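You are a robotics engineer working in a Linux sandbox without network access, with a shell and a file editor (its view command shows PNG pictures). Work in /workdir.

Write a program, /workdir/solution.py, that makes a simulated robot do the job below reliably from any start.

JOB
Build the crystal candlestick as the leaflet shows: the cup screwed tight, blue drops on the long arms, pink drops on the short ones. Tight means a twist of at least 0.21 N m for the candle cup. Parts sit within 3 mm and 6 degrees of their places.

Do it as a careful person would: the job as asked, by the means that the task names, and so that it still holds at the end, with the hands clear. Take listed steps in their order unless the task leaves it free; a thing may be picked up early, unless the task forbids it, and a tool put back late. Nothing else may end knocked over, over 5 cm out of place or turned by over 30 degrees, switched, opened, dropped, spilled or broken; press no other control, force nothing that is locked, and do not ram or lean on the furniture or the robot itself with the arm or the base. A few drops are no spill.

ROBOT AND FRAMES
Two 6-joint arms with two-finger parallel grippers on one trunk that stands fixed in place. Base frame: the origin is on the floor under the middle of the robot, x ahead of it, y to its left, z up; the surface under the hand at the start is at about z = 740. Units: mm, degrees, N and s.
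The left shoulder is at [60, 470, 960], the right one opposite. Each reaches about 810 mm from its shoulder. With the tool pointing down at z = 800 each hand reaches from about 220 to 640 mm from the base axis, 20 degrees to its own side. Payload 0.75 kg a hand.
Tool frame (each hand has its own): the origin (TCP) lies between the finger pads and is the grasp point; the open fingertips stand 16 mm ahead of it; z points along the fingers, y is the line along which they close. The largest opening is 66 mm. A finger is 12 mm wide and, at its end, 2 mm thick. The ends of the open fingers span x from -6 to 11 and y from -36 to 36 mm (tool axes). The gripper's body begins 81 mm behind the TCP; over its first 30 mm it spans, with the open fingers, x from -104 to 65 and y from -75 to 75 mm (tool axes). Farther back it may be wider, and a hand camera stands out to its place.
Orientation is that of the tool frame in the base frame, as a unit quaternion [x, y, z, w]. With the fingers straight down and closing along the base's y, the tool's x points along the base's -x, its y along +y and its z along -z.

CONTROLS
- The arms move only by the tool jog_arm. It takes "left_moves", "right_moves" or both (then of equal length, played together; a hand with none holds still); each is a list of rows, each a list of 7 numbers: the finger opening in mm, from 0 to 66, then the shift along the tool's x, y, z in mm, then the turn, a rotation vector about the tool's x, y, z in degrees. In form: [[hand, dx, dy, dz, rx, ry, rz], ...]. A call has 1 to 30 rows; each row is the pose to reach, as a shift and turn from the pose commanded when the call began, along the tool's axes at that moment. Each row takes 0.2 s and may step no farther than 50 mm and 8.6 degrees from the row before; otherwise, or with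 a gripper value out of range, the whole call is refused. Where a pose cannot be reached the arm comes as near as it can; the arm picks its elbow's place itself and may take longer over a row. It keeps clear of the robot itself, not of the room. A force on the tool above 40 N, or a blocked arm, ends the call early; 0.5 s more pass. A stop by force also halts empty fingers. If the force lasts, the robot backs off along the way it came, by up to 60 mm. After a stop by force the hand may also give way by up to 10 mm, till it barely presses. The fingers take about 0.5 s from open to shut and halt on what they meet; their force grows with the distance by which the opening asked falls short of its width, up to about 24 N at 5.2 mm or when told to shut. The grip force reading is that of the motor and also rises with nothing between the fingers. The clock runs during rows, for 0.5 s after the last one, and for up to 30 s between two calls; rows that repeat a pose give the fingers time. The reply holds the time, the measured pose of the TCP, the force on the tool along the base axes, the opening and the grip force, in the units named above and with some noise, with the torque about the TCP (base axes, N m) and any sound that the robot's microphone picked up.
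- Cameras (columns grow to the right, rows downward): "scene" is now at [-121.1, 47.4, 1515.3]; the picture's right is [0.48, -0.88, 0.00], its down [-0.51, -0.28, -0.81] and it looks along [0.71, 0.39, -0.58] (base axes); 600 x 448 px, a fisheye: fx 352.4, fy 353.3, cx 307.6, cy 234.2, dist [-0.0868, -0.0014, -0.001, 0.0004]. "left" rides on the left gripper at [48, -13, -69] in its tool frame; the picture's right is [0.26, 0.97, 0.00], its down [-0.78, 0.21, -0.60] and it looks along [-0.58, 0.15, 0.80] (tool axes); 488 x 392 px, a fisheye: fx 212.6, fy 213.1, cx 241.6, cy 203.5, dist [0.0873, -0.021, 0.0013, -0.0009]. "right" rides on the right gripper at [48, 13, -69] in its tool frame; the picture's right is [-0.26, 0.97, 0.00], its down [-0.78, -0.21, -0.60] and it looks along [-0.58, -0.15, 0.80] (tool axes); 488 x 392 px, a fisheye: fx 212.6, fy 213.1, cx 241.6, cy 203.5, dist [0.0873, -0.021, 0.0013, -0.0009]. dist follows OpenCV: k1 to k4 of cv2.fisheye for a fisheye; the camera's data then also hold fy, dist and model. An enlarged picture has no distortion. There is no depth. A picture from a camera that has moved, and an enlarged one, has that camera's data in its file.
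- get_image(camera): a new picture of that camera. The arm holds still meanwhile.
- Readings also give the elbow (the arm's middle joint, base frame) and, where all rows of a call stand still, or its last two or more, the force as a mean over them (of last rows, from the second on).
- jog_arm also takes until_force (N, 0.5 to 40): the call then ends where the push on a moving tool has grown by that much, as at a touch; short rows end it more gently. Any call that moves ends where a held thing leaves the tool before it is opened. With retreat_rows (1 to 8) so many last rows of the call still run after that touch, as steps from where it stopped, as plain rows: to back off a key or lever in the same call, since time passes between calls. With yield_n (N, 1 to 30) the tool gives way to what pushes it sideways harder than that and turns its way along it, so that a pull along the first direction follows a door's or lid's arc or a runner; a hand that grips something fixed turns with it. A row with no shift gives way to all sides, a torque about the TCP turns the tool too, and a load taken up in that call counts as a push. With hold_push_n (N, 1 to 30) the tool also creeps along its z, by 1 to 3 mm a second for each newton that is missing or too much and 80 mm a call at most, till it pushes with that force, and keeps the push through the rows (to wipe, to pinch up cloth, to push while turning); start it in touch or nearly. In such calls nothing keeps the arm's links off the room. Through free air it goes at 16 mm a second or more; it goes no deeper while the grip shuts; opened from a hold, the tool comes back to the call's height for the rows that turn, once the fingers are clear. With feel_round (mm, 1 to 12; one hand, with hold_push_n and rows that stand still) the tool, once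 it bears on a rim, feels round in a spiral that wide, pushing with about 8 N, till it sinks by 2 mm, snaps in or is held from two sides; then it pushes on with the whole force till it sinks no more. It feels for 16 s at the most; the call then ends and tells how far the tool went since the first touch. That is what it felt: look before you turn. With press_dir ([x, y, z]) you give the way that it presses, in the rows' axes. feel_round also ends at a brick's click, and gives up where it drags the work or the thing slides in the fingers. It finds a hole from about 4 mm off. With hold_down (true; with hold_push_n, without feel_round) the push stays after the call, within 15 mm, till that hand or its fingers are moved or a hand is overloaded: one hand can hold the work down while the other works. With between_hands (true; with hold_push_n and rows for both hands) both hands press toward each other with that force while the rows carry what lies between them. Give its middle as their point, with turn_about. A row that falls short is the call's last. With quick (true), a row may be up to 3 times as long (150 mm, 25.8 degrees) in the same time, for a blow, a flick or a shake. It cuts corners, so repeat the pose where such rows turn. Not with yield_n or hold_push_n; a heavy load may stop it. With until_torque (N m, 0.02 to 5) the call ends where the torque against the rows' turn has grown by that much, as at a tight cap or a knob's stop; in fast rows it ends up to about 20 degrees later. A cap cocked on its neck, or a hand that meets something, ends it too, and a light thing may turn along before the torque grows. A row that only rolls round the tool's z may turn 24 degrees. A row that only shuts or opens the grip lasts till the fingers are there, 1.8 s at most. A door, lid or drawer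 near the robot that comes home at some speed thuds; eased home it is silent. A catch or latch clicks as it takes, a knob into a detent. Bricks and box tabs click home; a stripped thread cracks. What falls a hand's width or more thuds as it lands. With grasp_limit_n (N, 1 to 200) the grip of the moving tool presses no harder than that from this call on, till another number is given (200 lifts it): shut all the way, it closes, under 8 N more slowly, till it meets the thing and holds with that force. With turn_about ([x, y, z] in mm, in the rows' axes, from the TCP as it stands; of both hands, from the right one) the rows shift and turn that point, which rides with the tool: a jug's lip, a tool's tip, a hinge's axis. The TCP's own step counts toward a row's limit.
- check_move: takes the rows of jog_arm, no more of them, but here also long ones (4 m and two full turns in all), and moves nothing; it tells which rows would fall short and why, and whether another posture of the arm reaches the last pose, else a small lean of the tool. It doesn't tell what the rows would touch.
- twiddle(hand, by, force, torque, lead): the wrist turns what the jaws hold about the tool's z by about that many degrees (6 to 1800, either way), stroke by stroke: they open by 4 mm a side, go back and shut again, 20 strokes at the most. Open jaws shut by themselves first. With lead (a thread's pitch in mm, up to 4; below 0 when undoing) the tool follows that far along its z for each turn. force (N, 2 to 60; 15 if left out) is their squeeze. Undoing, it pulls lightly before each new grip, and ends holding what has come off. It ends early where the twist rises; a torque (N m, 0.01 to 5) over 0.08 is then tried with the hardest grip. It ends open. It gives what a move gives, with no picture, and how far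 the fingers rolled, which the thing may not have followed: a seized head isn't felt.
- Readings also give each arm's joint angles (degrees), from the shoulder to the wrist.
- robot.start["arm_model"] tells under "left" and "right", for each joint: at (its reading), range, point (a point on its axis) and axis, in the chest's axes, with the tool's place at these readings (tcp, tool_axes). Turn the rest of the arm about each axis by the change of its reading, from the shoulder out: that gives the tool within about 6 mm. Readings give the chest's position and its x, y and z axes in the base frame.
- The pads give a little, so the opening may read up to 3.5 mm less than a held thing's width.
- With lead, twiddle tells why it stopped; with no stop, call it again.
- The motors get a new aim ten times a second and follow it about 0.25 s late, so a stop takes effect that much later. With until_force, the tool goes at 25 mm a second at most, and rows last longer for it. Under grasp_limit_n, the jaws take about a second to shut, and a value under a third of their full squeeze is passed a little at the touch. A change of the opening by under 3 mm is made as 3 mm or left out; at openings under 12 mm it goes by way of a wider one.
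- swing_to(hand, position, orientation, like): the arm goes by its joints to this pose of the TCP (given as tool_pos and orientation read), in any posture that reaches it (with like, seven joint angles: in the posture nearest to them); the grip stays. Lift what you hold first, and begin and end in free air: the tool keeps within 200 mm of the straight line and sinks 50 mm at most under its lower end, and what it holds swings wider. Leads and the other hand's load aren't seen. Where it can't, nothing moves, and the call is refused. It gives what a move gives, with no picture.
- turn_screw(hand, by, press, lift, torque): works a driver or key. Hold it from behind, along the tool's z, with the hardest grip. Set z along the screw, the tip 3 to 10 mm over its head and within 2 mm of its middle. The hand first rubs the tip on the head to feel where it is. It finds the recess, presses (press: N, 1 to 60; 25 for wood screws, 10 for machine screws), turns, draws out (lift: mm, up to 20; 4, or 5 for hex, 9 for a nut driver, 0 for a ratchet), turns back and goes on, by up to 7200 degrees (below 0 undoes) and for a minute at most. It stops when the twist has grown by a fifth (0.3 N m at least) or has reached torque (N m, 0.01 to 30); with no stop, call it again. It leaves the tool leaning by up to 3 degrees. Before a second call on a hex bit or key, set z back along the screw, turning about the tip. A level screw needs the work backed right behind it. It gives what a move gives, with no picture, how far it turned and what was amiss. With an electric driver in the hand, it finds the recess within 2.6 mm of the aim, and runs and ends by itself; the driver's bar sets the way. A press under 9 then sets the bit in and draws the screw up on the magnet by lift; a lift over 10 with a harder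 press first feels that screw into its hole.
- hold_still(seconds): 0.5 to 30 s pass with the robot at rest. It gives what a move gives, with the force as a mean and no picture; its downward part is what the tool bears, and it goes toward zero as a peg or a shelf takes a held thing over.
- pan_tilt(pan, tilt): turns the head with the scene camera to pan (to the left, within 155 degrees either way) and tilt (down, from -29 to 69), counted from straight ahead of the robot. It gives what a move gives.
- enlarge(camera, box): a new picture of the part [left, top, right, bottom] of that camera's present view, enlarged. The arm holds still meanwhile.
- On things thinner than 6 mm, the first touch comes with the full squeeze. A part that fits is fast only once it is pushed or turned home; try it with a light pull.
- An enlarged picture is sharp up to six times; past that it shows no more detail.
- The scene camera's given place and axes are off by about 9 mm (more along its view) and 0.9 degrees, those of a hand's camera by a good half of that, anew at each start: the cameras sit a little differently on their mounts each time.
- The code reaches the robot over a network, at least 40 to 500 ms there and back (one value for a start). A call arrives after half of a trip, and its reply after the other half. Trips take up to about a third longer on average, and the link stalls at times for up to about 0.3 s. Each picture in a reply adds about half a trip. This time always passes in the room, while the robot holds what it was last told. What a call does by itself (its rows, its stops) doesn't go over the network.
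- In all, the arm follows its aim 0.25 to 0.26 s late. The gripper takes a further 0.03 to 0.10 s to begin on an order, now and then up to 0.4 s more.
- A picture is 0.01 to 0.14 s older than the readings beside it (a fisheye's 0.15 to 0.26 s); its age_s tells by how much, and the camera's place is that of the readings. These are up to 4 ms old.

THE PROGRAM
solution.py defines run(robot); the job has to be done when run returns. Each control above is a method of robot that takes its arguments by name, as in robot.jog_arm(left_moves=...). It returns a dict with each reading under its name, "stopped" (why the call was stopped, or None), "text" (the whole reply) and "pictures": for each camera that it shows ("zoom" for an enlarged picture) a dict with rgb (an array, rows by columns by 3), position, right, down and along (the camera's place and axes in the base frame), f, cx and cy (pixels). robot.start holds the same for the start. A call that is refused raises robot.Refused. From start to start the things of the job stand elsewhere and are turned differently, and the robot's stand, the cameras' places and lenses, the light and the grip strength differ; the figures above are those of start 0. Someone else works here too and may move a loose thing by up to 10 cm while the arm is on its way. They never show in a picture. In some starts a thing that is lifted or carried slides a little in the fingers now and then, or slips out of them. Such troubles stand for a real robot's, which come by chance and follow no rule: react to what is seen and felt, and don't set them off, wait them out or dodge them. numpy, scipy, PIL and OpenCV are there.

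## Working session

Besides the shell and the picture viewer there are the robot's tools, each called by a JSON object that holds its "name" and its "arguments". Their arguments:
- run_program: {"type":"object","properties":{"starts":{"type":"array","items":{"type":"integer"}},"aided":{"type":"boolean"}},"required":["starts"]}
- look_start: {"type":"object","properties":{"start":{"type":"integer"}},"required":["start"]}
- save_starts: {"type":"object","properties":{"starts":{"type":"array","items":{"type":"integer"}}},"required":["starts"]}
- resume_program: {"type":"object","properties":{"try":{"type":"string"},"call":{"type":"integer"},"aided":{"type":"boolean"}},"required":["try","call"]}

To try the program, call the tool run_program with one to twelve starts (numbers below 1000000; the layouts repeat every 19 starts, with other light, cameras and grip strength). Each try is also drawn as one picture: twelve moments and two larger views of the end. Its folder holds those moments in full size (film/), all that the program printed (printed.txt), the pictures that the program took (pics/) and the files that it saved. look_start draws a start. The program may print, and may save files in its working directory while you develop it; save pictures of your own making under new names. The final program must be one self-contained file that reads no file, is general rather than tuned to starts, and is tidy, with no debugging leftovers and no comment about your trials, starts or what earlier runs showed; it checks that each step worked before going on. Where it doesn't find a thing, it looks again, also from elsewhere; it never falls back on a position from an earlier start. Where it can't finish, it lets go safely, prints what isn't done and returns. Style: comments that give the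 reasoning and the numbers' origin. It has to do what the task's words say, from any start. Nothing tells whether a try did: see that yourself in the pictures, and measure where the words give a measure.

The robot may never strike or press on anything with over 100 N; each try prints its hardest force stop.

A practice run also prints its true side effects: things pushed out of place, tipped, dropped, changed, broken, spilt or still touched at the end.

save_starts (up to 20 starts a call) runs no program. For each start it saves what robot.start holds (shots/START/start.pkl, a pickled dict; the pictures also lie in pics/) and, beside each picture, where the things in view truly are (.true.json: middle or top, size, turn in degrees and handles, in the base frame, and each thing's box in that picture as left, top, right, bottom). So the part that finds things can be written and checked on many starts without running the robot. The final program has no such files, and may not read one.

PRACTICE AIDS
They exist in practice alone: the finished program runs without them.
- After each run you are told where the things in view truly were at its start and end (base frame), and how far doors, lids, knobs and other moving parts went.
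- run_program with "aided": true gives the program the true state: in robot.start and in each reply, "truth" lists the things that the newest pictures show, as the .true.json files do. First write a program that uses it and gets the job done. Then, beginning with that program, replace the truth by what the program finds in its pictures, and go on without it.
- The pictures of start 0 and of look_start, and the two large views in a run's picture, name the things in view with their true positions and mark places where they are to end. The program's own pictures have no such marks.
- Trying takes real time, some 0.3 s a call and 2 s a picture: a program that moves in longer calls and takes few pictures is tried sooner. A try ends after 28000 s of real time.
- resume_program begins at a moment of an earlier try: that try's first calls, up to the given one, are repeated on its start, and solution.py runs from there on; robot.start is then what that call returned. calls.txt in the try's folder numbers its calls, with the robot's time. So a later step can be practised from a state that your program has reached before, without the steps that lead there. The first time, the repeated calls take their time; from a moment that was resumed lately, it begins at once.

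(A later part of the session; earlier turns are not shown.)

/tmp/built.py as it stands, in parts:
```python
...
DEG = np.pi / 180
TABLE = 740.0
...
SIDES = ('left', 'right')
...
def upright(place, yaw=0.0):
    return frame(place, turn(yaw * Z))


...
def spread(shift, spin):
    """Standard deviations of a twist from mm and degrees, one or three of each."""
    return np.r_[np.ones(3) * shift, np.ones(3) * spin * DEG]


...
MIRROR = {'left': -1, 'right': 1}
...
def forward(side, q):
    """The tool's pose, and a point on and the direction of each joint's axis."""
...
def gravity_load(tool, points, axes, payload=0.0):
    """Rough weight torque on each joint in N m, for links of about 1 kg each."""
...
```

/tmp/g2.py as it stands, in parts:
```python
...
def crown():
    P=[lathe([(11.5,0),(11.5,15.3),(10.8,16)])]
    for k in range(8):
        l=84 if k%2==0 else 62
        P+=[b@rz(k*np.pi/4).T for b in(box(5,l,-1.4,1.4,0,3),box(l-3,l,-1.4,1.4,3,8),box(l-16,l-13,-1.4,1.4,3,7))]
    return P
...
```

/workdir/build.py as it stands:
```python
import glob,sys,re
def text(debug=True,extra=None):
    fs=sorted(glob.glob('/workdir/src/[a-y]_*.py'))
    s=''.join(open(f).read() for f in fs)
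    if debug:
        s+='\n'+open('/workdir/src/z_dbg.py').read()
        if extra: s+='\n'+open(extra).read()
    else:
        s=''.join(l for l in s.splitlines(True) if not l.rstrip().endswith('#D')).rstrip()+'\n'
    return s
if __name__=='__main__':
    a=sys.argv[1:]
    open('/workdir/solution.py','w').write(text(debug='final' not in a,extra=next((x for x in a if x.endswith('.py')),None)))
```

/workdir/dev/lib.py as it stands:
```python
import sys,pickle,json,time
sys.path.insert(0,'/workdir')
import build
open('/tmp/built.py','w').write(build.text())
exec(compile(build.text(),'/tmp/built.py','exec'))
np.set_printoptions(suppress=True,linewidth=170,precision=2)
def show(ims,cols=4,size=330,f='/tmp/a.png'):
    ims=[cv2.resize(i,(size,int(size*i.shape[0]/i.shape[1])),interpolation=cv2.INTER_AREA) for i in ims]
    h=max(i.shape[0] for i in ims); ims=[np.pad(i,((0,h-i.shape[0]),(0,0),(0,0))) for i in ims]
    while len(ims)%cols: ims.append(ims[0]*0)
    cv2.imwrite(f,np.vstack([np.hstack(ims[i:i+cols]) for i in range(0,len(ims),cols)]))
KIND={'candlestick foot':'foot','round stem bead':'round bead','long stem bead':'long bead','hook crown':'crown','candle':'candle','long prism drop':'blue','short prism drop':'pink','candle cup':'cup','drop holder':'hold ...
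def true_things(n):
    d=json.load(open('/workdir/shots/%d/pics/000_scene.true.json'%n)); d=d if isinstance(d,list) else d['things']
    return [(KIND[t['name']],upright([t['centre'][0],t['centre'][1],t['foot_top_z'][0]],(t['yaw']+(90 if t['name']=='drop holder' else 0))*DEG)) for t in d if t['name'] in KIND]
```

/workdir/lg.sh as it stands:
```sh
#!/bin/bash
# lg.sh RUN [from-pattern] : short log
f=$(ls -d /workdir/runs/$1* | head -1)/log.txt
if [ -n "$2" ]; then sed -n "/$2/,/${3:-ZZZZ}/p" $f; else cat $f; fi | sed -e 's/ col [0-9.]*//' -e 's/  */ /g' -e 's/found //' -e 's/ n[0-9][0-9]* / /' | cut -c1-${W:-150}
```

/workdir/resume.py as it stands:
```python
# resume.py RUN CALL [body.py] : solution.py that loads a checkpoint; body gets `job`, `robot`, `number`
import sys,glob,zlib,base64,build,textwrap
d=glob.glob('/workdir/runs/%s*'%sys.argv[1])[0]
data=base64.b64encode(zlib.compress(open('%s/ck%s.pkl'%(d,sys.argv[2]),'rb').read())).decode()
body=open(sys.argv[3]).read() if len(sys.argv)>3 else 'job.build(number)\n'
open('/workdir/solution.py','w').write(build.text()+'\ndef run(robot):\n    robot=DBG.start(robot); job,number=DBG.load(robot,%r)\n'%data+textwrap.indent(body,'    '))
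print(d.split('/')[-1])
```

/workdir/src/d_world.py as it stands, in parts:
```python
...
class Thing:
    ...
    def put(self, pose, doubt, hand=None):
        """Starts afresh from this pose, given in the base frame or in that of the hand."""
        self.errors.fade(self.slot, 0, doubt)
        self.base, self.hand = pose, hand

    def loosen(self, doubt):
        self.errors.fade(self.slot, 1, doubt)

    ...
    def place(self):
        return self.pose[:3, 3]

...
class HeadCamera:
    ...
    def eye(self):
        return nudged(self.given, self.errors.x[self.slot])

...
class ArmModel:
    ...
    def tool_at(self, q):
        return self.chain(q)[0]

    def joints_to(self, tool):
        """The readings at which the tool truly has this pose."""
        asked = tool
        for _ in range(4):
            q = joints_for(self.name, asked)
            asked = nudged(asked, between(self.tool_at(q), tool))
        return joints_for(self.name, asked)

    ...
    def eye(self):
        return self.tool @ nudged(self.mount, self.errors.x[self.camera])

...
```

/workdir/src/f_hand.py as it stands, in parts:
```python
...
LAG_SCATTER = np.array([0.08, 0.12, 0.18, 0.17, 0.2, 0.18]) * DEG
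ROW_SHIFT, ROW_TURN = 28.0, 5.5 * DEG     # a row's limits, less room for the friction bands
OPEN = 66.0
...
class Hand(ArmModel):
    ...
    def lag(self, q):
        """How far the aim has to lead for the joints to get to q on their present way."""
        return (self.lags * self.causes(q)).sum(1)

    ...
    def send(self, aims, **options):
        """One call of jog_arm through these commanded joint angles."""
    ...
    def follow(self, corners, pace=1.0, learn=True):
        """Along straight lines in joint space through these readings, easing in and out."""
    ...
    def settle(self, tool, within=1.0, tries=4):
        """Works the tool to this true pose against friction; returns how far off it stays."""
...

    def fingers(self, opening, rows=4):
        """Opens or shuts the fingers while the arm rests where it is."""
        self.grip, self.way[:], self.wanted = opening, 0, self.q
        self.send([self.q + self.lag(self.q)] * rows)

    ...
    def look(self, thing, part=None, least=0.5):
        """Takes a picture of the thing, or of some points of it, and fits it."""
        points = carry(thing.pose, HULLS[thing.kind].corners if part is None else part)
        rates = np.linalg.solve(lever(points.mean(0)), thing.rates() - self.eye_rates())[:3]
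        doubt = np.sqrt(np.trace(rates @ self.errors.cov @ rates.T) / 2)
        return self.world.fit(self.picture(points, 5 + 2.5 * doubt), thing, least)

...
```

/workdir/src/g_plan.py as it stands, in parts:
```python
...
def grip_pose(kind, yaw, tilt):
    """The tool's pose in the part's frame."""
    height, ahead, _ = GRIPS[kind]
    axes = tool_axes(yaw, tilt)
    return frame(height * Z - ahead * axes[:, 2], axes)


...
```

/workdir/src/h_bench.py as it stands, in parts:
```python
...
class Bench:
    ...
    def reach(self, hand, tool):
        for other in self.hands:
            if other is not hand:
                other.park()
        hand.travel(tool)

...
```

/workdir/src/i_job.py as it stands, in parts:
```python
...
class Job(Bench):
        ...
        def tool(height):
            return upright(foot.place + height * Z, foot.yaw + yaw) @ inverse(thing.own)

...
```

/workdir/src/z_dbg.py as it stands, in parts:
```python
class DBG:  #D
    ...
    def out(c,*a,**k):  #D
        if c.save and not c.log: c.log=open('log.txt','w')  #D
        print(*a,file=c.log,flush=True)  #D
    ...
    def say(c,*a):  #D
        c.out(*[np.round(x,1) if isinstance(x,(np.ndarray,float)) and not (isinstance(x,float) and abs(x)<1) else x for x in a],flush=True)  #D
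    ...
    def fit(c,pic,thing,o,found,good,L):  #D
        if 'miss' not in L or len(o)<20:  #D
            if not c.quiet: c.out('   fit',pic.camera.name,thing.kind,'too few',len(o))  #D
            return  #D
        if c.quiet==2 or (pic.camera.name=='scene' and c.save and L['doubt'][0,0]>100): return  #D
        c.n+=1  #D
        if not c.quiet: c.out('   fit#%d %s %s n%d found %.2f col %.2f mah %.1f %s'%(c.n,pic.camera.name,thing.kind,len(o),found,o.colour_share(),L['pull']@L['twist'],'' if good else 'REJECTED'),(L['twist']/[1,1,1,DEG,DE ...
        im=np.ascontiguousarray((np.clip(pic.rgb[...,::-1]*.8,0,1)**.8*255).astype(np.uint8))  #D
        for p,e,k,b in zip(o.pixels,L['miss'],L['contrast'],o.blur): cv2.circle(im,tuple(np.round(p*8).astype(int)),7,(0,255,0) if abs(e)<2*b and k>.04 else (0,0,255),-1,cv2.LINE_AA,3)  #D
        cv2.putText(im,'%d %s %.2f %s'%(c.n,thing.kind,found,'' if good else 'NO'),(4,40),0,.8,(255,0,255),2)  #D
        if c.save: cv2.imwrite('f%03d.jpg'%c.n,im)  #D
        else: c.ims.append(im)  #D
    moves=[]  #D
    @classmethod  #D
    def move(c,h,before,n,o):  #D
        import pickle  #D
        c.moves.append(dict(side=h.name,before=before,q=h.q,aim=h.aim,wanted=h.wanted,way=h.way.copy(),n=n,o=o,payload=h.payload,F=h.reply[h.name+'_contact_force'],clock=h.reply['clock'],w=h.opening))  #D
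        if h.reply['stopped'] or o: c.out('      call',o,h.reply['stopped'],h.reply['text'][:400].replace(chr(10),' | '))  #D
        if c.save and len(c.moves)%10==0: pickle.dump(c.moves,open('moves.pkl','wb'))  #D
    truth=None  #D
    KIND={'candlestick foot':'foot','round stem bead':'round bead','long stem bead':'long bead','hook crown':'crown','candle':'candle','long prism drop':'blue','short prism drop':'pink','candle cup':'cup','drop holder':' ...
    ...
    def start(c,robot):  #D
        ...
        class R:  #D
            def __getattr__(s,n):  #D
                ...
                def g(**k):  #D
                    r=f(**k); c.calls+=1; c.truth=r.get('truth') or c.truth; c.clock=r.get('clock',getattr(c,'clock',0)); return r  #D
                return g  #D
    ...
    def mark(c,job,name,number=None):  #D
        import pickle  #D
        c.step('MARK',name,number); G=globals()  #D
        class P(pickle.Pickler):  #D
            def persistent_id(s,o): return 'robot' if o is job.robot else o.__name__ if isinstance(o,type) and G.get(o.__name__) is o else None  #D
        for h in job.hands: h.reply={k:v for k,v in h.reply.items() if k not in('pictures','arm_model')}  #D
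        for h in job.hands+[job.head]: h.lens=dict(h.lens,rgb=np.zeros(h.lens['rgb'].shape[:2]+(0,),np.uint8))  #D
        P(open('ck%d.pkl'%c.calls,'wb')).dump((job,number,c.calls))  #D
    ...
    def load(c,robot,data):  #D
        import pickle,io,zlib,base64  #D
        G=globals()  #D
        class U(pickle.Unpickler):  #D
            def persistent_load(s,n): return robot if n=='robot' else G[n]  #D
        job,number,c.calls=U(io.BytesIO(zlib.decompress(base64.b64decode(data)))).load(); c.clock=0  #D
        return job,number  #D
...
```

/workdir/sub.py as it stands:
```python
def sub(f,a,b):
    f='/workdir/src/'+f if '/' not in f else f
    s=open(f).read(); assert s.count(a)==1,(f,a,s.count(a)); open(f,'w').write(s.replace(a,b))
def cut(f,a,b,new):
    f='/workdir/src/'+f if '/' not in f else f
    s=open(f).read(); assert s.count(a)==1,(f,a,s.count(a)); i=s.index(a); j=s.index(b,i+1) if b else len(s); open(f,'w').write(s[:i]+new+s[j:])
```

```bash
cd /workdir && W=260 ./lg.sh 015 | grep -v '^right_\|^chest\|elbow\|^head\|orientation'
```

```text
== call 150 t 0 take cup right tilt 20.0
 fit#1 right cup 0.74 mah 1.3 [ 0.6 0.3 -3.5 -0.2 -0.8 0.5] err [ 2.7 -1.9 0.5] yaw -16 tilt 0/0
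 fit#2 right cup 0.73 mah 3.8 [-0.6 0.9 -2. 0. 0.6 -0.4] err [ 2.4 -2. 0.5] yaw -15 tilt 0/0
 fit#3 right cup 0.68 mah 1.8 [ 0.3 0.5 -2. -0.1 0.2 -0.1] err [ 1.9 -2. 0.5] yaw -15 tilt 0/0
 settled 0 [ 0.9 0.6 0.9 0.1 -0.3 0.1]
 width 29.2
== call 159 t 299 bring cup
 fit#4 right cup 0.90 mah 0.6 [ 0.1 0.2 -1.2 -1. -0.2 -0.1] err [3.8 0.4 2.4] yaw -15 tilt 1/1
 fit#5 right foot 0.99 mah 0.5 [-0.1 1.6 0.4 -0.1 -0.1 0.1] err [ 3.4 0.1 -0.5] yaw -0 tilt 0/0
 fit#6 right foot 0.97 mah 0.2 [ 0. 0.4 -0.3 -0. -0. 0. ] err [ 3.4 0.1 -0.5] yaw -0 tilt 0/0
 fit#7 right foot 0.94 mah 0.1 [ 0.1 -0. 0. 0. 0. 0. ] err [ 3.3 0.2 -0.5] yaw -0 tilt 0/0
 fit#8 right cup 0.88 mah 0.1 [ 0. 0.1 -0.6 -0.1 -0. -0. ] err [ 2.9 -0.1 2.1] yaw -15 tilt 0/1
 fit#9 right foot 1.00 mah 1.4 [ 0.7 0.1 0.5 -0.1 -0. -0. ] err [ 3. 0.7 -0.5] yaw -0 tilt 0/0
 settled 4 [-0.1 -0.2 -0.4 -0.1 -0. 0.1]
== call 172 t 320 MARK over cup None
down 151 [ 0. -0.7 152. ] [-0.2, -0.4, 7.4] [('candlestick foot', [344.0, 59.0, 817.0], -15.0, 0), ('candle cup', [344.0, 60.0, 906.0], 172.0, 0)] joints allow a turn about the tool's z of: [170.0, -170.0]
down 146 [ 0.9 1.5 152.4] [2.7, 3.6, 12.2] [('candlestick foot', [344.0, 60.0, 817.0], -15.0, 1), ('candle cup', [345.0, 61.0, 906.0], 172.0, 1)] joints allow a turn about the tool's z of: [170.0, -170.0]
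[('candlestick foot', [344.0, 58.0, 817.0], -16.0, 0), ('candle cup', [343.0, 58.0, 905.0], 170.0, 0)]
 fit#10 right foot 1.00 mah 0.7 [ 0. 0.1 0.1 -0. -0.2 0.1] err [ 3. 1.7 -0.5] yaw 1 tilt 0/0
 fit#11 right cup 0.98 mah 8.0 [-0.9 -3.8 -0.3 -1.9 -0.9 0.3] err [ 3. -0.9 4.1] yaw -21 tilt 2/0
[('candlestick foot', [344.0, 58.0, 817.0], -16.0, 0), ('candle cup', [343.0, 58.0, 905.0], 170.0, 0)] [ -1.2 -3.6 153.6]
== call 183 t 333 MARK cup on None
 fit#12 left crown 0.86 mah 2.9 [-1.1 0.6 -0.3 -0.3 -0.1 0. ] err [ 3.1 -0.1 -0.8] yaw 1 tilt 1/0
 fit#13 left cup 0.95 mah 9.6 [ 0.8 -2.7 1.5 -0.1 -1.2 -0.6] err [2.6 0.6 2.8] yaw -22 tilt 1/0
 settled 4 [ 0.7 -0.8 1.4 -0.2 -0.2 -0.1]
== call 192 t 358 MARK at cup None
clock: 435.4
left_tool_pos: [336.7, 58.0, 898.4]
left_contact_force: [0.3, 0.1, 1.9]
left_mean force: [0.19, -1.12, 2.05]
left_ft_torque: [-0.21, -0.07, 0.02]
left_grip_width: 65.5
left_gripper_force: 0.0
left_joint angles: [55.7, 32.9, 0.0, 72.9, 1.0, 75.8, -175.0]
fingers rolled: 290.0
strokes: 8
[ -7.5 -5.9 156.9] [ 55.7 32.9 72.8 1. 75.8 -174.9] [('candlestick foot', [333.0, 56.0, 817.0], -26.0, 0), ('candle cup', [333.0, 56.0, 905.0], -105.0, 0)]
clock: 506.4
left_tool_pos: [337.0, 50.3, 892.8]
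left_contact_force: [2.4, -3.4, 2.8]
left_mean force: [2.48, -3.09, 2.01]
left_ft_torque: [0.23, 0.04, 0.01]
left_grip_width: 65.5
left_gripper_force: 0.0
left_joint angles: [56.3, 35.6, 0.0, 69.3, 0.7, 77.9, -159.1]
fingers rolled: 57.0
strokes: 3
[ -7.1 -13.7 151.4] [ 56.3 35.6 69.4 0.7 77.9 -159. ] [('candlestick foot', [342.0, 57.0, 817.0], -35.0, 0), ('candle cup', [342.0, 57.0, 905.0], -150.0, 0)]
clock: 548.6
left_tool_pos: [356.7, 57.5, 899.7]
left_contact_force: [-6.2, 10.0, 0.8]
left_ft_torque: [-0.19, -0.08, 0.09]
left_grip_width: 24.6
left_gripper_force: 19.9
left_joint angles: [53.9, 36.7, 0.0, 66.0, 0.9, 80.6, -148.2]
fingers rolled: 143.0
strokes: 4
stopped: the arm has no room for the strokes
[ 12.7 -6.5 158.3] [ 53.9 36.7 66. 0.9 80.7 -148.2] [('candlestick foot', [359.0, 55.0, 817.0], -55.0, 1), ('candle cup', [358.0, 54.0, 905.0], 78.0, 1)]
clock: 625.0
left_tool_pos: [354.2, 57.1, 885.6]
left_contact_force: [1.4, -2.1, 3.5]
left_mean force: [1.65, -1.72, 3.5]
left_ft_torque: [-0.03, 0.04, 0.0]
left_grip_width: 36.7
left_gripper_force: 20.0
left_joint angles: [54.3, 36.9, 0.0, 68.3, 0.7, 77.7, -116.6]
fingers rolled: 73.0
strokes: 3
stopped: the grip shut on nothing
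[ 10.1 -6.8 144.3] [ 54.3 37. 68.2 0.6 77.8 -116.5] [('candlestick foot', [358.0, 56.0, 817.0], -57.0, 0), ('candle cup', [358.0, 56.0, 904.0], 2.0, 0)]
```

```bash
cd /workdir && python3 - <<'E'
from sub import *
sub('f_hand.py',"    def fingers(self",'''    def roll(self, angle, step, **options):
        """Turns the last joint alone; clockwise as seen from the wrist if the angle is positive."""
        turns = np.linspace(0, angle, 1 + int(np.ceil(abs(angle) / step)))[1:]
        for part in np.array_split(turns, int(np.ceil(max(abs(angle) / (170 * DEG), len(turns) / 30)))):
            steps = (part - part[0] + turns[0])[:, None] * np.eye(6)[5] * MIRROR[self.name]
            self.wanted = self.wanted + steps[-1]
            if self.send(self.aim + steps, **options)['stopped']:
                break
        return self.reply

    def fingers(self''')
sub('z_dbg.py',"        c.n+=1  #D\n","        c.n+=1  #D\n        if c.save: import pickle; h=pic.camera; c.fits.append(dict(n=c.n,pic=c.pics,kind=thing.kind,cam=h.name,eye=h.eye,pose=thing.pose,white=h.white,held=bool(thing.hand),tool=getattr(h,'tool',None),w=getattr(h,'opening',0),truth=c.truth)); c.n%5 or pickle.dump(c.fits,open('fits.pkl','wb'))  #D\n")
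sub('z_dbg.py',"    moves=[]  #D","    moves=[]; fits=[]; pics=0  #D")
sub('z_dbg.py',"c.calls+=1;","c.calls+=1; c.pics+=n=='enlarge';")
sub('z_dbg.py',"if h.reply['stopped'] or o: c.out('      call',o,h.reply['stopped'],h.reply['text'][:400].replace(chr(10),' | '))","if h.reply['stopped'] or o: c.out('      call',o,'STOP:',h.reply['stopped'],'F',h.reply[h.name+'_contact_force'],'T',h.reply[h.name+'_ft_torque'],[(k,v) for k,v in h.reply.items() if k[:4] not in('left','righ','text','trut','pict','cloc','stop','ches','head')])")
E
cat > dev/x_cup.py <<'E'
cup=job.part('cup'); foot=job.part('foot'); crown=job.part('crown'); hand=job.hands[0]
def tr():
    robot.get_image(camera='scene'); return [(u['name'][-4:],u['centre'],u['yaw'],u['tilt']) for u in DBG.truth if u['name'] in('candle cup','candlestick foot')]
z=150
def at(z,roll):
    q=hand.joints_to(upright(crown.place*[1,1,0]+(TABLE+z)*Z,0)@grip_pose('cup',0,0)); q[5]=roll*MIRROR[hand.name]; return q
hand.grip=50; job.reach(hand,hand.tool_at(at(z+50,0))); hand.look(crown); hand.follow([at(z,0)],.5); hand.roll(-160*DEG,20*DEG)
for s in range(6):
    crown.loosen(spread([1,1,0],[0,0,2])); hand.look(crown)
    hand.settle(hand.tool_at(at(z,-160*DEG)),.8); hand.fingers(0); DBG.say('width',hand.opening)
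    for k in range(4):
        r=hand.roll(80*DEG,10*DEG); DBG.say('lag %.2f'%((hand.aim-hand.q)[5]/DEG),r['left_ft_torque'],r['left_contact_force'],hand.tool[:3,3]-crown.place,tr())
    hand.fingers(45); hand.roll(-320*DEG,20*DEG); z=max(146,z-.9)
    DBG.mark(job,'stroke')
E
python3 resume.py 015 183 dev/x_cup.py
```

```text
015_start8
```

{"name": "resume_program", "arguments": {"try": "015_start8", "call": 183, "aided": true}}

```text
start 8: the program ran to its end; ended at 515 s after 96 calls; force stops 0; side effects: lustre cup is still touched; picture: runs/016_start8/film.png
truly, at the start (base frame, mm): candlestick foot middle [399.0, 54.0, 817.0], turned 1.0 degrees; round stem bead middle [397.0, 224.0, 761.0], turned -103.0 degrees; long stem bead middle [527.0, 25.0, 768.0], turned -26.0 degrees; hook crown middle [562.0, 246.0, 748.0], turned 82.0 degrees; candle middle [611.0, 93.0, 775.0], turned 73.0 degrees; long prism drop middle [503.0, -92.0, 789.0], turned -2.0 degrees; long prism drop middle [549.0, -93.0, 789.0], turned -2.0 degrees; long prism drop middle [595.0, -95.0, 789.0], turned -2.0 degrees; long prism drop middle [641.0, -97.0, 789.0], turned -2.0 degrees; short prism drop middle [309.0, -233.0, 778.0], turned -17.0 degrees; short prism drop middle [353.0, -246.0, 778.0], turned -17.0 degrees; short prism drop middle [397.0, -260.0, 778.0], turned -17.0 degrees; short prism drop middle [441.0, -273.0, 778.0], turned -17.0 degrees; candle cup middle [324.0, -145.0, 755.0], turned 102.0 degrees; drop holder middle [375.0, -253.0, 753.0], turned -107.0 degrees; drop holder middle [572.0, -94.0, 753.0], turned -92.0 degrees
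truly, at the end (base frame, mm): candlestick foot middle [353.0, 61.0, 831.0], turned 57.0 degrees; round stem bead middle [347.0, 56.0, 809.0], turned -107.0 degrees; long stem bead middle [359.0, 66.0, 855.0], turned 24.0 degrees; hook crown middle [368.0, 73.0, 889.0], turned 144.0 degrees; long prism drop middle [503.0, -92.0, 789.0], turned -2.0 degrees; long prism drop middle [549.0, -93.0, 789.0], turned -2.0 degrees; long prism drop middle [595.0, -95.0, 789.0], turned -2.0 degrees; long prism drop middle [641.0, -97.0, 789.0], turned -2.0 degrees; short prism drop middle [309.0, -233.0, 778.0], turned -17.0 degrees; short prism drop middle [353.0, -246.0, 778.0], turned -17.0 degrees; short prism drop middle [397.0, -260.0, 778.0], turned -17.0 degrees; short prism drop middle [441.0, -273.0, 778.0], turned -17.0 degrees; candle cup middle [374.0, 77.0, 911.0], turned 178.0 degrees; drop holder middle [572.0, -94.0, 753.0], turned -92.0 degrees; drop holder middle [375.0, -253.0, 753.0], turned -107.0 degrees
```

```bash
cd /workdir; head -3 runs/015_start8/calls.txt;  W=200 ./lg.sh 016
```

```text
1 1.5 s pan_tilt
2 1.9 s get_image
3 4.5 s swing_to
 fit#1 left crown 0.83 mah 2.5 [-0.9 0.5 -0.3 -0.2 0. 0.2] err [ 3.2 -0.1 -0.8] yaw 1 tilt 1/0
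 fit#2 left crown 0.85 mah 4.4 [ 1. 2. 0.1 -0.2 0.1 0.3] err [ 2. 0.6 -0.6] yaw 1 tilt 0/0
 settled 1 [-0.2 -0.2 1. -0.1 -0.1 0.1]
width 28.5
lag -0.43 [-0.21, -0.23, 0.05] [-4.2, 6.0, -0.1] [ 0.4 0.3 48.9] [('foot', [342.0, 59.0, 817.0], -27.0, 0), (' cup', [342.0, 59.0, 905.0], 92.0, 0)]
lag -0.30 [0.08, -0.01, 0.01] [-0.1, -0.4, 0.5] [-0.6 -1. 48.9] [('foot', [341.0, 59.0, 817.0], -29.0, 0), (' cup', [341.0, 59.0, 905.0], 12.0, 0)]
lag -0.36 [-0.19, -0.09, 0.05] [-4.0, 4.8, -0.6] [-1.7 -1. 49.1] [('foot', [341.0, 60.0, 817.0], -30.0, 0), (' cup', [342.0, 59.0, 905.0], -68.0, 0)]
lag -0.27 [-0.18, -0.02, 0.08] [-0.2, 1.3, 0.4] [ 2.8 1.7 48.5] [('foot', [347.0, 60.0, 817.0], -42.0, 0), (' cup', [347.0, 60.0, 905.0], -147.0, 0)]
== call 202 t 379 MARK stroke None
 fit#3 left crown 0.10 mah 0.6 REJECTED [ 0.4 0.5 0.5 0. -0.2 0.3] 
 settled 1 [-0.2 0.6 -0.1 0.1 0. -0.3]
width 28.5
lag -0.44 [0.07, -0.02, 0.04] [0.4, 0.8, 0.7] [ 1.2 0.3 48.8] [('foot', [345.0, 60.0, 817.0], -41.0, 0), (' cup', [345.0, 60.0, 905.0], 137.0, 0)]
lag -0.37 [0.06, -0.04, -0.01] [0.7, -0.4, -0.5] [ 1.7 0.8 48.4] [('foot', [345.0, 60.0, 817.0], -41.0, 0), (' cup', [345.0, 60.0, 904.0], 58.0, 0)]
lag -0.52 [-0.05, 0.06, 0.06] [0.7, -0.2, 0.1] [ 2.1 0.6 48.3] [('foot', [345.0, 60.0, 817.0], -43.0, 0), (' cup', [345.0, 60.0, 904.0], -22.0, 0)]
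lag -0.44 [-0.14, -0.12, 0.04] [-3.3, 4.6, -0.5] [ 1.4 0.1 48.4] [('foot', [344.0, 60.0, 817.0], -44.0, 0), (' cup', [344.0, 60.0, 904.0], -102.0, 0)]
== call 216 t 404 MARK stroke None
 fit#4 left crown 0.57 mah 32.7 [ -0.6 0.5 0.7 0. 9.6 -12.9] err [ 1.1 0.6 -0.6] yaw 45 tilt 0/0
 settled 3 [ 0.5 -0.1 0.2 0.2 0. -0.4]
width 28.5
lag -0.25 [-0.03, -0.07, 0.04] [-0.1, -0.3, -0.5] [-0.4 -0.2 47.9] [('foot', [342.0, 60.0, 817.0], -47.0, 0), (' cup', [342.0, 60.0, 904.0], -178.0, 0)]
lag -0.17 [0.07, -0.05, 0.03] [-2.6, 2.2, -0.3] [-0.9 -0.8 47.6] [('foot', [342.0, 60.0, 817.0], -47.0, 0), (' cup', [342.0, 60.0, 903.0], 102.0, 0)]
lag -0.50 [-0.15, -0.08, 0.06] [-1.3, 0.3, 0.1] [-1.8 -0.8 47.5] [('foot', [342.0, 60.0, 817.0], -47.0, 0), (' cup', [342.0, 60.0, 903.0], 23.0, 0)]
lag -0.04 [-0.06, -0.06, 0.01] [-0.9, 2.6, -5.5] [-0.2 -0.2 47.4] [('foot', [343.0, 60.0, 817.0], -52.0, 0), (' cup', [344.0, 60.0, 903.0], -57.0, 0)]
== call 232 t 432 MARK stroke None
 fit#5 left crown 0.60 mah 15.6 [-0.3 0.8 1. -0.1 -4.5 6.1] err [ 1.8 0.7 -0.6] yaw -45 tilt 0/0
 settled 3 [-0.2 -0.5 -0. -0.1 0.1 -0.1]
width 28.5
lag -0.70 [0.03, -0.03, 0.0] [0.2, -0.3, -0.9] [ 0.6 0.5 47.1] [('foot', [342.0, 61.0, 817.0], -53.0, 0), (' cup', [342.0, 61.0, 903.0], -131.0, 0)]
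lag -0.35 [-0.11, -0.15, 0.06] [-4.3, 5.9, 0.2] [-0.8 0.7 46.6] [('foot', [341.0, 64.0, 817.0], -59.0, 0), (' cup', [341.0, 64.0, 903.0], 149.0, 0)]
lag -0.34 [-0.2, -0.11, 0.07] [-3.8, 3.6, 0.2] [-2.4 -0. 47. ] [('foot', [341.0, 63.0, 817.0], -59.0, 1), (' cup', [342.0, 63.0, 903.0], 68.0, 1)]
lag -0.30 [0.32, -0.01, 0.03] [0.1, -0.3, 1.2] [-1.3 0.5 47.2] [('foot', [342.0, 63.0, 818.0], -59.0, 1), (' cup', [343.0, 61.0, 903.0], -11.0, 1)]
== call 248 t 460 MARK stroke None
 fit#6 left crown 0.62 mah 32.6 [ 0. 3.4 3. 0.1 -4.5 6. ] err [ 1.6 1.4 -0.6] yaw -44 tilt 0/0
 settled 1 [ 0.5 0.2 -0.9 0.1 0.1 -0.3]
width 28.5
lag -0.42 [-0.12, -0.13, 0.05] [-4.2, 4.2, 0.3] [-0.4 0.5 47.1] [('foot', [339.0, 65.0, 817.0], -67.0, 0), (' cup', [339.0, 65.0, 902.0], -87.0, 0)]
lag -0.31 [-0.06, -0.15, 0.06] [-5.1, 5.5, 0.6] [-1.8 -0.1 47.1] [('foot', [338.0, 66.0, 817.0], -69.0, 0), (' cup', [338.0, 66.0, 902.0], -168.0, 0)]
lag -0.46 [0.01, 0.25, 0.1] [0.7, -2.2, 1.4] [-3.1 -1.4 47.1] [('foot', [338.0, 66.0, 817.0], -69.0, 0), (' cup', [338.0, 65.0, 902.0], 113.0, 0)]
lag -0.55 [0.12, 0.11, 0.09] [-1.3, 0.1, 0.1] [-0. 0.8 47. ] [('foot', [342.0, 65.0, 817.0], -92.0, 0), (' cup', [342.0, 65.0, 901.0], 35.0, 0)]
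== call 262 t 485 MARK stroke None
 fit#7 left crown 0.07 mah 0.4 REJECTED [-0.3 0.3 0.2 -0. 0.6 -0.7] 
 settled 4 [ 0. 1.4 -2.3 0.4 0.3 -0.3]
width 28.5
lag -1.27 [0.05, -0.01, 0.17] [0.5, -0.6, -0.4] [ 0.6 -1.3 48.3] [('foot', [342.0, 65.0, 817.0], -160.0, 0), (' cup', [342.0, 65.0, 901.0], -35.0, 0)]
lag -0.86 [-0.06, -0.16, 0.1] [-2.5, 2.8, -0.3] [ 0.6 -0.9 48.5] [('foot', [343.0, 63.0, 817.0], 125.0, 0), (' cup', [343.0, 63.0, 901.0], -111.0, 0)]
lag -0.75 [0.14, 0.15, 0.09] [-0.9, 2.8, 0.3] [ 1.5 0.1 48.6] [('foot', [339.0, 62.0, 817.0], 58.0, 0), (' cup', [339.0, 62.0, 901.0], -179.0, 0)]
 call {} STOP: stopped in row 8 (left hand): the held thing left the tool; the commanded pose is now the measured one F [1.6, -1.4, -1.3] T [-0.03, 0.03, 0.0] []
lag 0.06 [-0.03, 0.03, 0.0] [1.6, -1.4, -1.3] [ 6.3 0.2 50.5] [('foot', [331.0, 75.0, 818.0], 30.0, 2), (' cup', [329.0, 77.0, 903.0], 153.0, 2)]
== call 279 t 515 MARK stroke None
```

```bash
cd /workdir && python3 - <<'E'
from sub import *
sub('z_dbg.py',"F=h.reply[h.name+'_contact_force'],clock","F=h.reply[h.name+'_contact_force'],T=h.reply[h.name+'_ft_torque'],clock")
E
cat > dev/t8.py <<'E'
exec(open('/workdir/dev/lib.py').read())
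import glob
for run in sys.argv[1:]:
  M=pickle.load(open(glob.glob('/workdir/runs/%s*/moves.pkl'%run)[0],'rb'))
  for s in SIDES:
    m=[x for x in M if x['side']==s]
    if len(m)<10: continue
    # force alone: F = J^-T (K*(aim-q) - residual gravity)
    A=[];B=[]
    for x in m:
        T,P,ax=forward(s,x['q']); J=np.c_[np.cross(ax,T[:3,3]-P)/1000,ax]; Ji=np.linalg.inv(J); g=gravity_load(T,P,ax)
        n=6 if 'T' in x else 3
        A.append(np.c_[Ji*((x['aim']-x['q'])/DEG),Ji*g,Ji][:n]*np.r_[1,1,1,10,10,10][:n,None]); B.append(np.r_[x['F'],10*np.array(x.get('T',[]))])
    A=np.vstack(A);B=np.hstack(B); c=np.linalg.solve(A.T@A+1e-2*np.eye(18),A.T@B)
    print(run,s,len(m),'K Nm/deg',c[:6],'g',c[6:12],'c',c[12:],'res',np.std(A@c-B),np.std(B))
E
python3 dev/t8.py 011 012 013 016
```

```text
011 left 63 K Nm/deg [-0.57 -1.69 -1.72 -0.71  1.72 -0.2 ] g [ 0.   -0.01  1.1  -0.41  0.87  0.  ] c [-2.27  0.01 -4.19  1.14  1.3   2.25] res 2.316156694458915 4.580109213623968
011 right 62 K Nm/deg [-0.42 -1.72 -1.86 -0.72  1.17  0.08] g [ 0.   -0.23 -0.4   7.47  0.63 -1.1 ] c [-0.06  2.62  3.    0.21  2.05  0.07] res 2.2240701138003756 4.656885964747006
012 left 34 K Nm/deg [-0.17 -1.35 -0.99 -0.52  2.63 -0.7 ] g [ 0.   -0.19 -0.61  1.36  1.36 -0.38] c [-0.35  0.26  1.99  0.07 -0.2   0.24] res 3.7637192655047116 5.011391866827675
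012 right 16 K Nm/deg [-5.53 -1.43 -1.35 -2.18  1.54  3.62] g [ 0.   -0.08  3.13  1.83  2.27  0.68] c [  1.85  -0.08 -14.4   -2.58  -0.12  -2.48] res 2.7273709400817436 5.74530001150699
013 left 62 K Nm/deg [-0.63 -1.7  -1.35 -0.3   1.17  0.21] g [ 0.   -0.11 -0.49  2.58  1.18  3.21] c [-0.6  -0.31  1.26  0.3   0.16  0.6 ] res 2.5888066769704046 5.535631358162507
016 left 59 K Nm/deg [-0.66 -1.56 -1.78 -3.92  2.48 -0.13] g [ 0.   -2.67 -6.07 -0.32 -5.91 -3.14] c [  5.83   6.87   8.31  -0.76 -16.65  -6.31] res 2.08497349281642 3.735597919889313
```

```bash
cd /workdir && python3 - <<'E'
from sub import *
sub('f_hand.py',"    def roll(self",'''    def press(self, force):
        """From rest against something firm: bears straight down on it with this force (N)."""
        tool, points, axes = forward(self.name, self.q)
        torques = -force * np.cross(axes, tool[:3, 3] - points)[:, 2] / 1000
        self.way, self.wanted = np.clip(torques, -1, 1), self.q
        first, last = self.aim, self.q + self.lag(self.q) + torques / STIFFNESS
        return self.send([first + share * (last - first) for share in (0.25, 0.5, 0.75, 1, 1)])

    def roll(self''')
sub('f_hand.py',"ROW_SHIFT, ROW_TURN =","STIFFNESS = np.array([1.7, 1.7, 1.7, 0.5, 0.5, 0.13]) / DEG      # N m per radian\nROW_SHIFT, ROW_TURN =")
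E
cat > dev/x_cup.py <<'E'
cup=job.part('cup'); foot=job.part('foot'); crown=job.part('crown'); hand=job.hands[0]
def tr():
    robot.get_image(camera='scene'); return [(u['name'][-4:],u['centre'],u['yaw'],u['tilt']) for u in DBG.truth if u['name'] in('candle cup','candlestick foot')]
def st(t):
    r=hand.reply; DBG.say(t,np.round((hand.aim-hand.q)/DEG,2).tolist(),r['left_ft_torque'],r['left_contact_force'],hand.tool[:3,3]-crown.place,tr())
z=150
def at(z,roll):
    q=hand.joints_to(upright(crown.place*[1,1,0]+(TABLE+z)*Z,0)@grip_pose('cup',0,0)); q[5]=roll*MIRROR[hand.name]; return q
hand.grip=50; job.reach(hand,hand.tool_at(at(z+50,0))); hand.look(crown); hand.follow([at(z,0)],.5); hand.roll(-160*DEG,20*DEG)
for s in range(5):
    crown.loosen(spread([2,2,0],[0,0,6])); hand.look(crown)
    hand.settle(hand.tool_at(at(z,-160*DEG)),.8); hand.fingers(0); st('shut')
    hand.press(4); st('4N'); hand.press(8); st('8N')
    for k in range(2 if s<4 else 8):
        r=hand.roll((160 if s<4 else 40)*DEG,10*DEG); st('roll')
        if abs(r['left_ft_torque'][2])>.3: break
    hand.press(0); st('0N')
    hand.fingers(45); hand.roll(-160*DEG-hand.q[5]*MIRROR[hand.name],20*DEG); z=max(146,z-.9)
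    DBG.mark(job,'stroke')
import pickle; pickle.dump(DBG.moves,open('moves.pkl','wb'))
E
python3 resume.py 015 183 dev/x_cup.py
```

```text
015_start8
```

{"name": "resume_program", "arguments": {"try": "015_start8", "call": 183, "aided": true}}

```text
start 8: the program crashed; ended at 494 s after 87 calls; force stops 0; side effects: none; picture: runs/017_start8/film.png
truly, at the start (base frame, mm): candlestick foot middle [399.0, 54.0, 817.0], turned 1.0 degrees; round stem bead middle [397.0, 224.0, 761.0], turned -103.0 degrees; long stem bead middle [527.0, 25.0, 768.0], turned -26.0 degrees; hook crown middle [562.0, 246.0, 748.0], turned 82.0 degrees; candle middle [611.0, 93.0, 775.0], turned 73.0 degrees; long prism drop middle [503.0, -92.0, 789.0], turned -2.0 degrees; long prism drop middle [549.0, -93.0, 789.0], turned -2.0 degrees; long prism drop middle [595.0, -95.0, 789.0], turned -2.0 degrees; long prism drop middle [641.0, -97.0, 789.0], turned -2.0 degrees; short prism drop middle [309.0, -233.0, 778.0], turned -17.0 degrees; short prism drop middle [353.0, -246.0, 778.0], turned -17.0 degrees; short prism drop middle [397.0, -260.0, 778.0], turned -17.0 degrees; short prism drop middle [441.0, -273.0, 778.0], turned -17.0 degrees; candle cup middle [324.0, -145.0, 755.0], turned 102.0 degrees; drop holder middle [375.0, -253.0, 753.0], turned -107.0 degrees; drop holder middle [572.0, -94.0, 753.0], turned -92.0 degrees
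truly, at the end (base frame, mm): candlestick foot middle [334.0, -23.0, 817.0], turned 134.0 degrees; round stem bead middle [334.0, -23.0, 793.0], turned -29.0 degrees; long stem bead middle [334.0, -23.0, 842.0], turned 108.0 degrees; hook crown middle [334.0, -23.0, 878.0], turned -135.0 degrees; candle middle [611.0, 93.0, 775.0], turned 73.0 degrees; long prism drop middle [503.0, -92.0, 789.0], turned -2.0 degrees; long prism drop middle [549.0, -93.0, 789.0], turned -2.0 degrees; long prism drop middle [595.0, -95.0, 789.0], turned -2.0 degrees; long prism drop middle [641.0, -97.0, 789.0], turned -2.0 degrees; short prism drop middle [309.0, -233.0, 778.0], turned -17.0 degrees; short prism drop middle [353.0, -246.0, 778.0], turned -17.0 degrees; short prism drop middle [397.0, -260.0, 778.0], turned -17.0 degrees; short prism drop middle [441.0, -273.0, 778.0], turned -17.0 degrees; candle cup middle [334.0, -23.0, 904.0], turned -156.0 degrees; drop holder middle [572.0, -94.0, 753.0], turned -92.0 degrees; drop holder middle [375.0, -253.0, 753.0], turned -107.0 degrees
Traceback (most recent call last):
  File "solution.py", line 1668, in run
    hand.settle(hand.tool_at(at(z,-160*DEG)),.8); hand.fingers(0); st('shut')
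    ~~~~~~~~~~~^^^^^^^^^^^^^^^^^^^^^^^^^^^^^^^^^
  File "solution.py", line 1011, in settle
    self.send([self.wanted + self.lag(goal)] * 2)
    ~~~~~~~~~^^^^^^^^^^^^^^^^^^^^^^^^^^^^^^^^^^^^
  File "solution.py", line 936, in send
    self.take(self.robot.jog_arm(**{self.name + '_moves': rows}, **options))
              ~~~~~~~~~~~~~~~~~~^^^^^^^^^^^^^^^^^^^^^^^^^^^^^^^^^^^^^^^^^^^
  File "solution.py", line 1625, in g
    r=f(**k); c.calls+=1; c.pics+=n=='enlarge'; c.truth=r.get('truth') or c.truth; c.clock=r.get('clock',getattr(c,'clock',0)); return r  #D
Refused: row 1 steps farther than a row can; nothing moved
```

```bash
cd /workdir && W=200 ./lg.sh 017 | sed -e "s/[,']//g" -e 's/\.0\b//g'; python3 dev/t8.py 017
```

```text
 fit#1 left crown 0.84 mah 3.4 [-1.1 0.4 -0.1 -0.2 -0.1 0.2] err [ 3.1 -0.1 -0.8] yaw 1 tilt 1/0
 fit#2 left crown 0.84 mah 2.9 [ 0.9 2. 0.2 -0.4 0.1 0.4] err [ 1.7 0.9 -0.7] yaw 0 tilt 0/0
 settled 4 [-1.1 0.9 0.4 0.2 0.3 0.5]
shut [-0 -1.06 -0.73 0.06 0.13 0.17] [0.22 0.14 -0.01] [2.8 -2.9 -0.2] [ 0.8 -1.2 49. ] [(foot [344 58 817] -16 0) ( cup [344 58 905] 172 0)]
4N [-0 0.55 0.65 0.02 -0.08 0.1] [0.16 -0.03 -0.03] [-0.5 0.5 13.4] [ 0.6 -1.7 46.3] [(foot [344 58 817] -16 0) ( cup [344 58 905] 172 0)]
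8N [0.11 0.82 0.36 0.03 0.4 0.07] [0.19 0.05 -0.05] [5.2 -7.1 16.4] [-0.8 1.6 31. ] [(foot [344 58 817] -16 0) ( cup [343 58 905] 173 0)]
roll [-0.42 0.51 0.52 -0.31 0.47 -0.34] [0.23 0.01 0] [3.2 -8.1 11.6] [-5. -2.2 29. ] [(foot [336 57 818] -24 1) ( cup [336 60 906] 12 2)]
roll [-0.66 0.08 0.15 -0.34 0.61 -1] [-0.05 -0.16 0.12] [1 -5.7 7.6] [-7.8 -1.9 23.6] [(foot [330 61 817] -33 0) ( cup [330 61 905] -147 0)]
0N [-0.06 -0.92 -0.92 0.05 0.21 0.4] [0.25 0.11 -0.05] [-0.5 0.2 -2.3] [-8.8 -2.1 23.6] [(foot [330 60 817] -33 0) ( cup [330 61 905] -147 0)]
== call 208 t 388 MARK stroke None
 fit#3 left crown 0.21 mah 7.5 REJECTED [ 0.3 3.6 3.1 0.2 5.1 -6.3] 
 settled 4 [ 0.1 -0.9 7.2 -0.7 -0.4 0.4]
shut [-0.16 -1.54 -0.71 0.1 0.1 0.11] [0.12 0.08 0.02] [1.4 -3.2 -0.5] [-1.3 -0.3 44.7] [(foot [334 62 821] -33 4) ( cup [340 65 909] -146 4)]
4N [-0.89 0.02 -0.17 -0.27 0.2 -0.02] [0.26 0.1 -0.05] [0.3 -5.2 7] [-10.2 -3.5 40.3] [(foot [330 60 818] -33 1) ( cup [331 62 906] -146 1)]
8N [-0.24 0.77 0.76 -0.27 0.47 -0.04] [0.25 -0.01 -0.04] [5.1 -8.6 15.6] [-13.2 -5.1 33.8] [(foot [329 59 817] -33 0) ( cup [329 59 905] -143 0)]
roll [-0.15 0.41 -0.13 -0.22 -0.12 -0.16] [-0.02 -0.21 0] [-3.4 4 9] [-16.1 1.1 26.4] [(foot [329 59 817] -33 0) ( cup [329 59 904] 57 0)]
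roll [-0.55 -0.13 0.02 -0.27 0.22 -0.71] [-0.05 -0.11 0.06] [-0.8 -2.8 4.7] [-18.3 -1.8 22.5] [(foot [317 62 817] -46 0) ( cup [318 62 904] -103 1)]
0N [-0.1 -1.81 -0.84 0.12 0.04 0.16] [0.23 0.11 -0.02] [4.3 -6.8 -7.7] [-19.6 -1.7 22.6] [(foot [317 61 817] -46 0) ( cup [317 62 904] -102 0)]
== call 228 t 423 MARK stroke None
 fit#4 left crown 0.13 mah 6.2 REJECTED [-2. 5.1 4.2 -0.1 -3.5 4.2] 
 settled 4 [ 4.4 3.9 -3.5 0.6 0. -0.5]
shut [-0.79 -1.2 -0.76 -0.13 0.52 -0.14] [0.09 0.11 0.04] [2 -4.3 -2] [-2.9 -4.3 51.8] [(foot [329 68 822] -39 7) ( cup [334 77 908] -81 7)]
4N [-0.9 0.39 0.21 -0.29 0.54 0.04] [0.3 0.1 -0.04] [2.7 -6 8.8] [-3.1 -4.6 46.6] [(foot [329 70 822] -37 7) ( cup [333 79 909] -79 7)]
8N [-0.8 0.16 0.15 -0.11 0.39 -0.08] [0.38 0.18 0.05] [1.1 -6 7.3] [-5.1 0.6 25.7] [(foot [328 75 825] -36 9) ( cup [329 89 911] -77 9)]
roll [-0.87 -0.19 -0.15 -0.22 0.37 -1.29] [0.32 0 0.14] [2.2 -7.1 6.7] [-6.9 1.7 21.2] [(foot [320 85 828] -74 22) ( cup [352 94 909] -43 22)]
roll [-0.35 -0.44 0.03 -0.21 -0.29 -0.38] [0.16 0.07 -0.02] [0.3 -1.9 4.6] [-4.2 5.7 20.2] [(foot [328 93 827] -94 20) ( cup [358 92 910] 9 20)]
0N [-0.8 -1.21 -0.83 -0.48 0.17 0.39] [-0.1 -0.15 -0.03] [-3.4 1.2 -2.5] [-4.6 6. 20.2] [(foot [328 93 827] -93 20) ( cup [358 92 910] 9 20)]
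== call 248 t 458 MARK stroke None
 fit#5 left crown 0.24 mah 8.5 REJECTED [ 6.9 4.3 3.5 0.1 9.1 -10.8] 
 settled 4 [-2.1 -0.9 -1.2 0.1 0.3 0.2]
shut [-0.08 -1.04 -0.87 -0.31 0.26 0.09] [0 -0.03 0.05] [-2.3 2.6 -1.1] [ 3.2 1.7 48.4] [(foot [334 -23 817] 134 0) ( cup [334 -23 904] -156 0)]
4N [-0.14 -0.43 -0.11 0.03 0.2 0.13] [-0.14 -0.15 0.01] [-2.3 1.9 1.3] [ 3.1 5.5 33.8] [(foot [334 -23 817] 134 0) ( cup [334 -23 904] -156 0)]
8N [-0.29 -0.2 -0.12 0.05 -0.17 -0.12] [0.11 0.22 0] [1.2 -2.5 2.8] [-1.4 13.5 8.6] [(foot [334 -23 817] 134 0) ( cup [334 -23 904] -156 0)]
roll [-0.08 -0.35 -0.57 0.01 0.09 -0.58] [-0.18 -0.12 0.03] [-5.4 6.6 0.5] [-1. 15.8 5.1] [(foot [334 -23 817] 134 0) ( cup [334 -23 904] -156 0)]
roll [-0.06 -0.53 -0.34 0.01 -0.18 -0.57] [0.02 0.1 0.02] [-2.3 3 0.9] [-0.9 15.9 4.8] [(foot [334 -23 817] 134 0) ( cup [334 -23 904] -156 0)]
0N [-0.07 -1.07 -0.83 -0.09 0.21 0.19] [-0.05 -0.15 -0.03] [-2.5 4.4 -1.7] [ 0.8 17.4 5.1] [(foot [334 -23 817] 134 0) ( cup [334 -23 904] -156 0)]
== call 268 t 493 MARK stroke None
 fit#6 left crown 0.30 mah 10.6 REJECTED [ 5.1 7.9 6.9 0. 10.9 -11.9] 
017 left 49 K Nm/deg [-0.38 -0.49 -0.61 -0.29  0.52 -0.09] g [ 0.    0.18 -1.49 -0.27 -1.95 -1.01] c [ 0.23 -2.59  5.3   0.08 -0.42  0.01] res 3.5580238298396853 4.103586536538823
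```

```bash
cd /workdir && python3 - <<'E'
from sub import *
sub('f_hand.py',"np.array([1.7, 1.7, 1.7, 0.5, 0.5, 0.13])","np.array([4.0, 4.2, 3.0, 0.7, 0.7, 0.13])")
E
cat > dev/x_cup.py <<'E'
cup=job.part('cup'); foot=job.part('foot'); crown=job.part('crown'); hand=job.hands[0]
def tr():
    robot.get_image(camera='scene'); return [(u['name'][-4:],u['centre'],u['yaw'],u['tilt']) for u in DBG.truth if u['name'] in('candle cup','candlestick foot')]
def st(t):
    r=hand.reply; DBG.say(t,np.round((hand.aim-hand.q)/DEG,2).tolist(),r['left_ft_torque'],r['left_contact_force'],r['left_gripper_force'],r['left_grip_width'],hand.tool[:3,3]-crown.place,tr())
z=146
def at(z,roll):
    q=hand.joints_to(upright(crown.place*[1,1,0]+(TABLE+z)*Z,0)@grip_pose('cup',0,0)); q[5]=roll*MIRROR[hand.name]; return q
for F in (0,3,6,9):
    t=tr()[0]; crown.put(upright([t[1][0]+2,t[1][1],870],t[2]*DEG),spread([2,2,.3],[.3,.3,3])); hand.look(crown)
    hand.settle(hand.tool_at(at(z+1,-160*DEG)),.8); hand.fingers(0); st('shut')
    hand.press(F); st('%dN'%F)
    for k in range(5):
        r=hand.roll(12*DEG,2*DEG); st('roll')
        if hand.tool[2,3]-crown.place[2]<38: break
    hand.press(0); hand.fingers(45); hand.roll(-160*DEG-hand.q[5]*MIRROR[hand.name],20*DEG)
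    DBG.mark(job,'stroke')
import pickle; pickle.dump(DBG.moves,open('moves.pkl','wb'))
E
python3 resume.py 016 262 dev/x_cup.py
```

```text
016_start8
```

{"name": "resume_program", "arguments": {"try": "016_start8", "call": 262, "aided": true}}

```text
start 8: the program ran to its end; ended at 598 s after 78 calls; force stops 0; side effects: none; picture: runs/018_start8/film.png
truly, at the start (base frame, mm): candlestick foot middle [399.0, 54.0, 817.0], turned 1.0 degrees; round stem bead middle [397.0, 224.0, 761.0], turned -103.0 degrees; long stem bead middle [527.0, 25.0, 768.0], turned -26.0 degrees; hook crown middle [562.0, 246.0, 748.0], turned 82.0 degrees; candle middle [611.0, 93.0, 775.0], turned 73.0 degrees; long prism drop middle [503.0, -92.0, 789.0], turned -2.0 degrees; long prism drop middle [549.0, -93.0, 789.0], turned -2.0 degrees; long prism drop middle [595.0, -95.0, 789.0], turned -2.0 degrees; long prism drop middle [641.0, -97.0, 789.0], turned -2.0 degrees; short prism drop middle [309.0, -233.0, 778.0], turned -17.0 degrees; short prism drop middle [353.0, -246.0, 778.0], turned -17.0 degrees; short prism drop middle [397.0, -260.0, 778.0], turned -17.0 degrees; short prism drop middle [441.0, -273.0, 778.0], turned -17.0 degrees; candle cup middle [324.0, -145.0, 755.0], turned 102.0 degrees; drop holder middle [375.0, -253.0, 753.0], turned -107.0 degrees; drop holder middle [572.0, -94.0, 753.0], turned -92.0 degrees
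truly, at the end (base frame, mm): candlestick foot middle [337.0, 71.0, 817.0], turned -148.0 degrees; round stem bead middle [337.0, 72.0, 793.0], turned 48.0 degrees; long stem bead middle [337.0, 72.0, 842.0], turned -179.0 degrees; hook crown middle [337.0, 71.0, 878.0], turned -59.0 degrees; candle middle [611.0, 93.0, 775.0], turned 73.0 degrees; long prism drop middle [503.0, -92.0, 789.0], turned -2.0 degrees; long prism drop middle [549.0, -93.0, 789.0], turned -2.0 degrees; long prism drop middle [595.0, -95.0, 789.0], turned -2.0 degrees; long prism drop middle [641.0, -97.0, 789.0], turned -2.0 degrees; short prism drop middle [309.0, -233.0, 778.0], turned -17.0 degrees; short prism drop middle [353.0, -246.0, 778.0], turned -17.0 degrees; short prism drop middle [397.0, -260.0, 778.0], turned -17.0 degrees; short prism drop middle [441.0, -273.0, 778.0], turned -17.0 degrees; candle cup middle [337.0, 71.0, 901.0], turned -34.0 degrees; drop holder middle [572.0, -94.0, 753.0], turned -92.0 degrees; drop holder middle [375.0, -253.0, 753.0], turned -107.0 degrees
```

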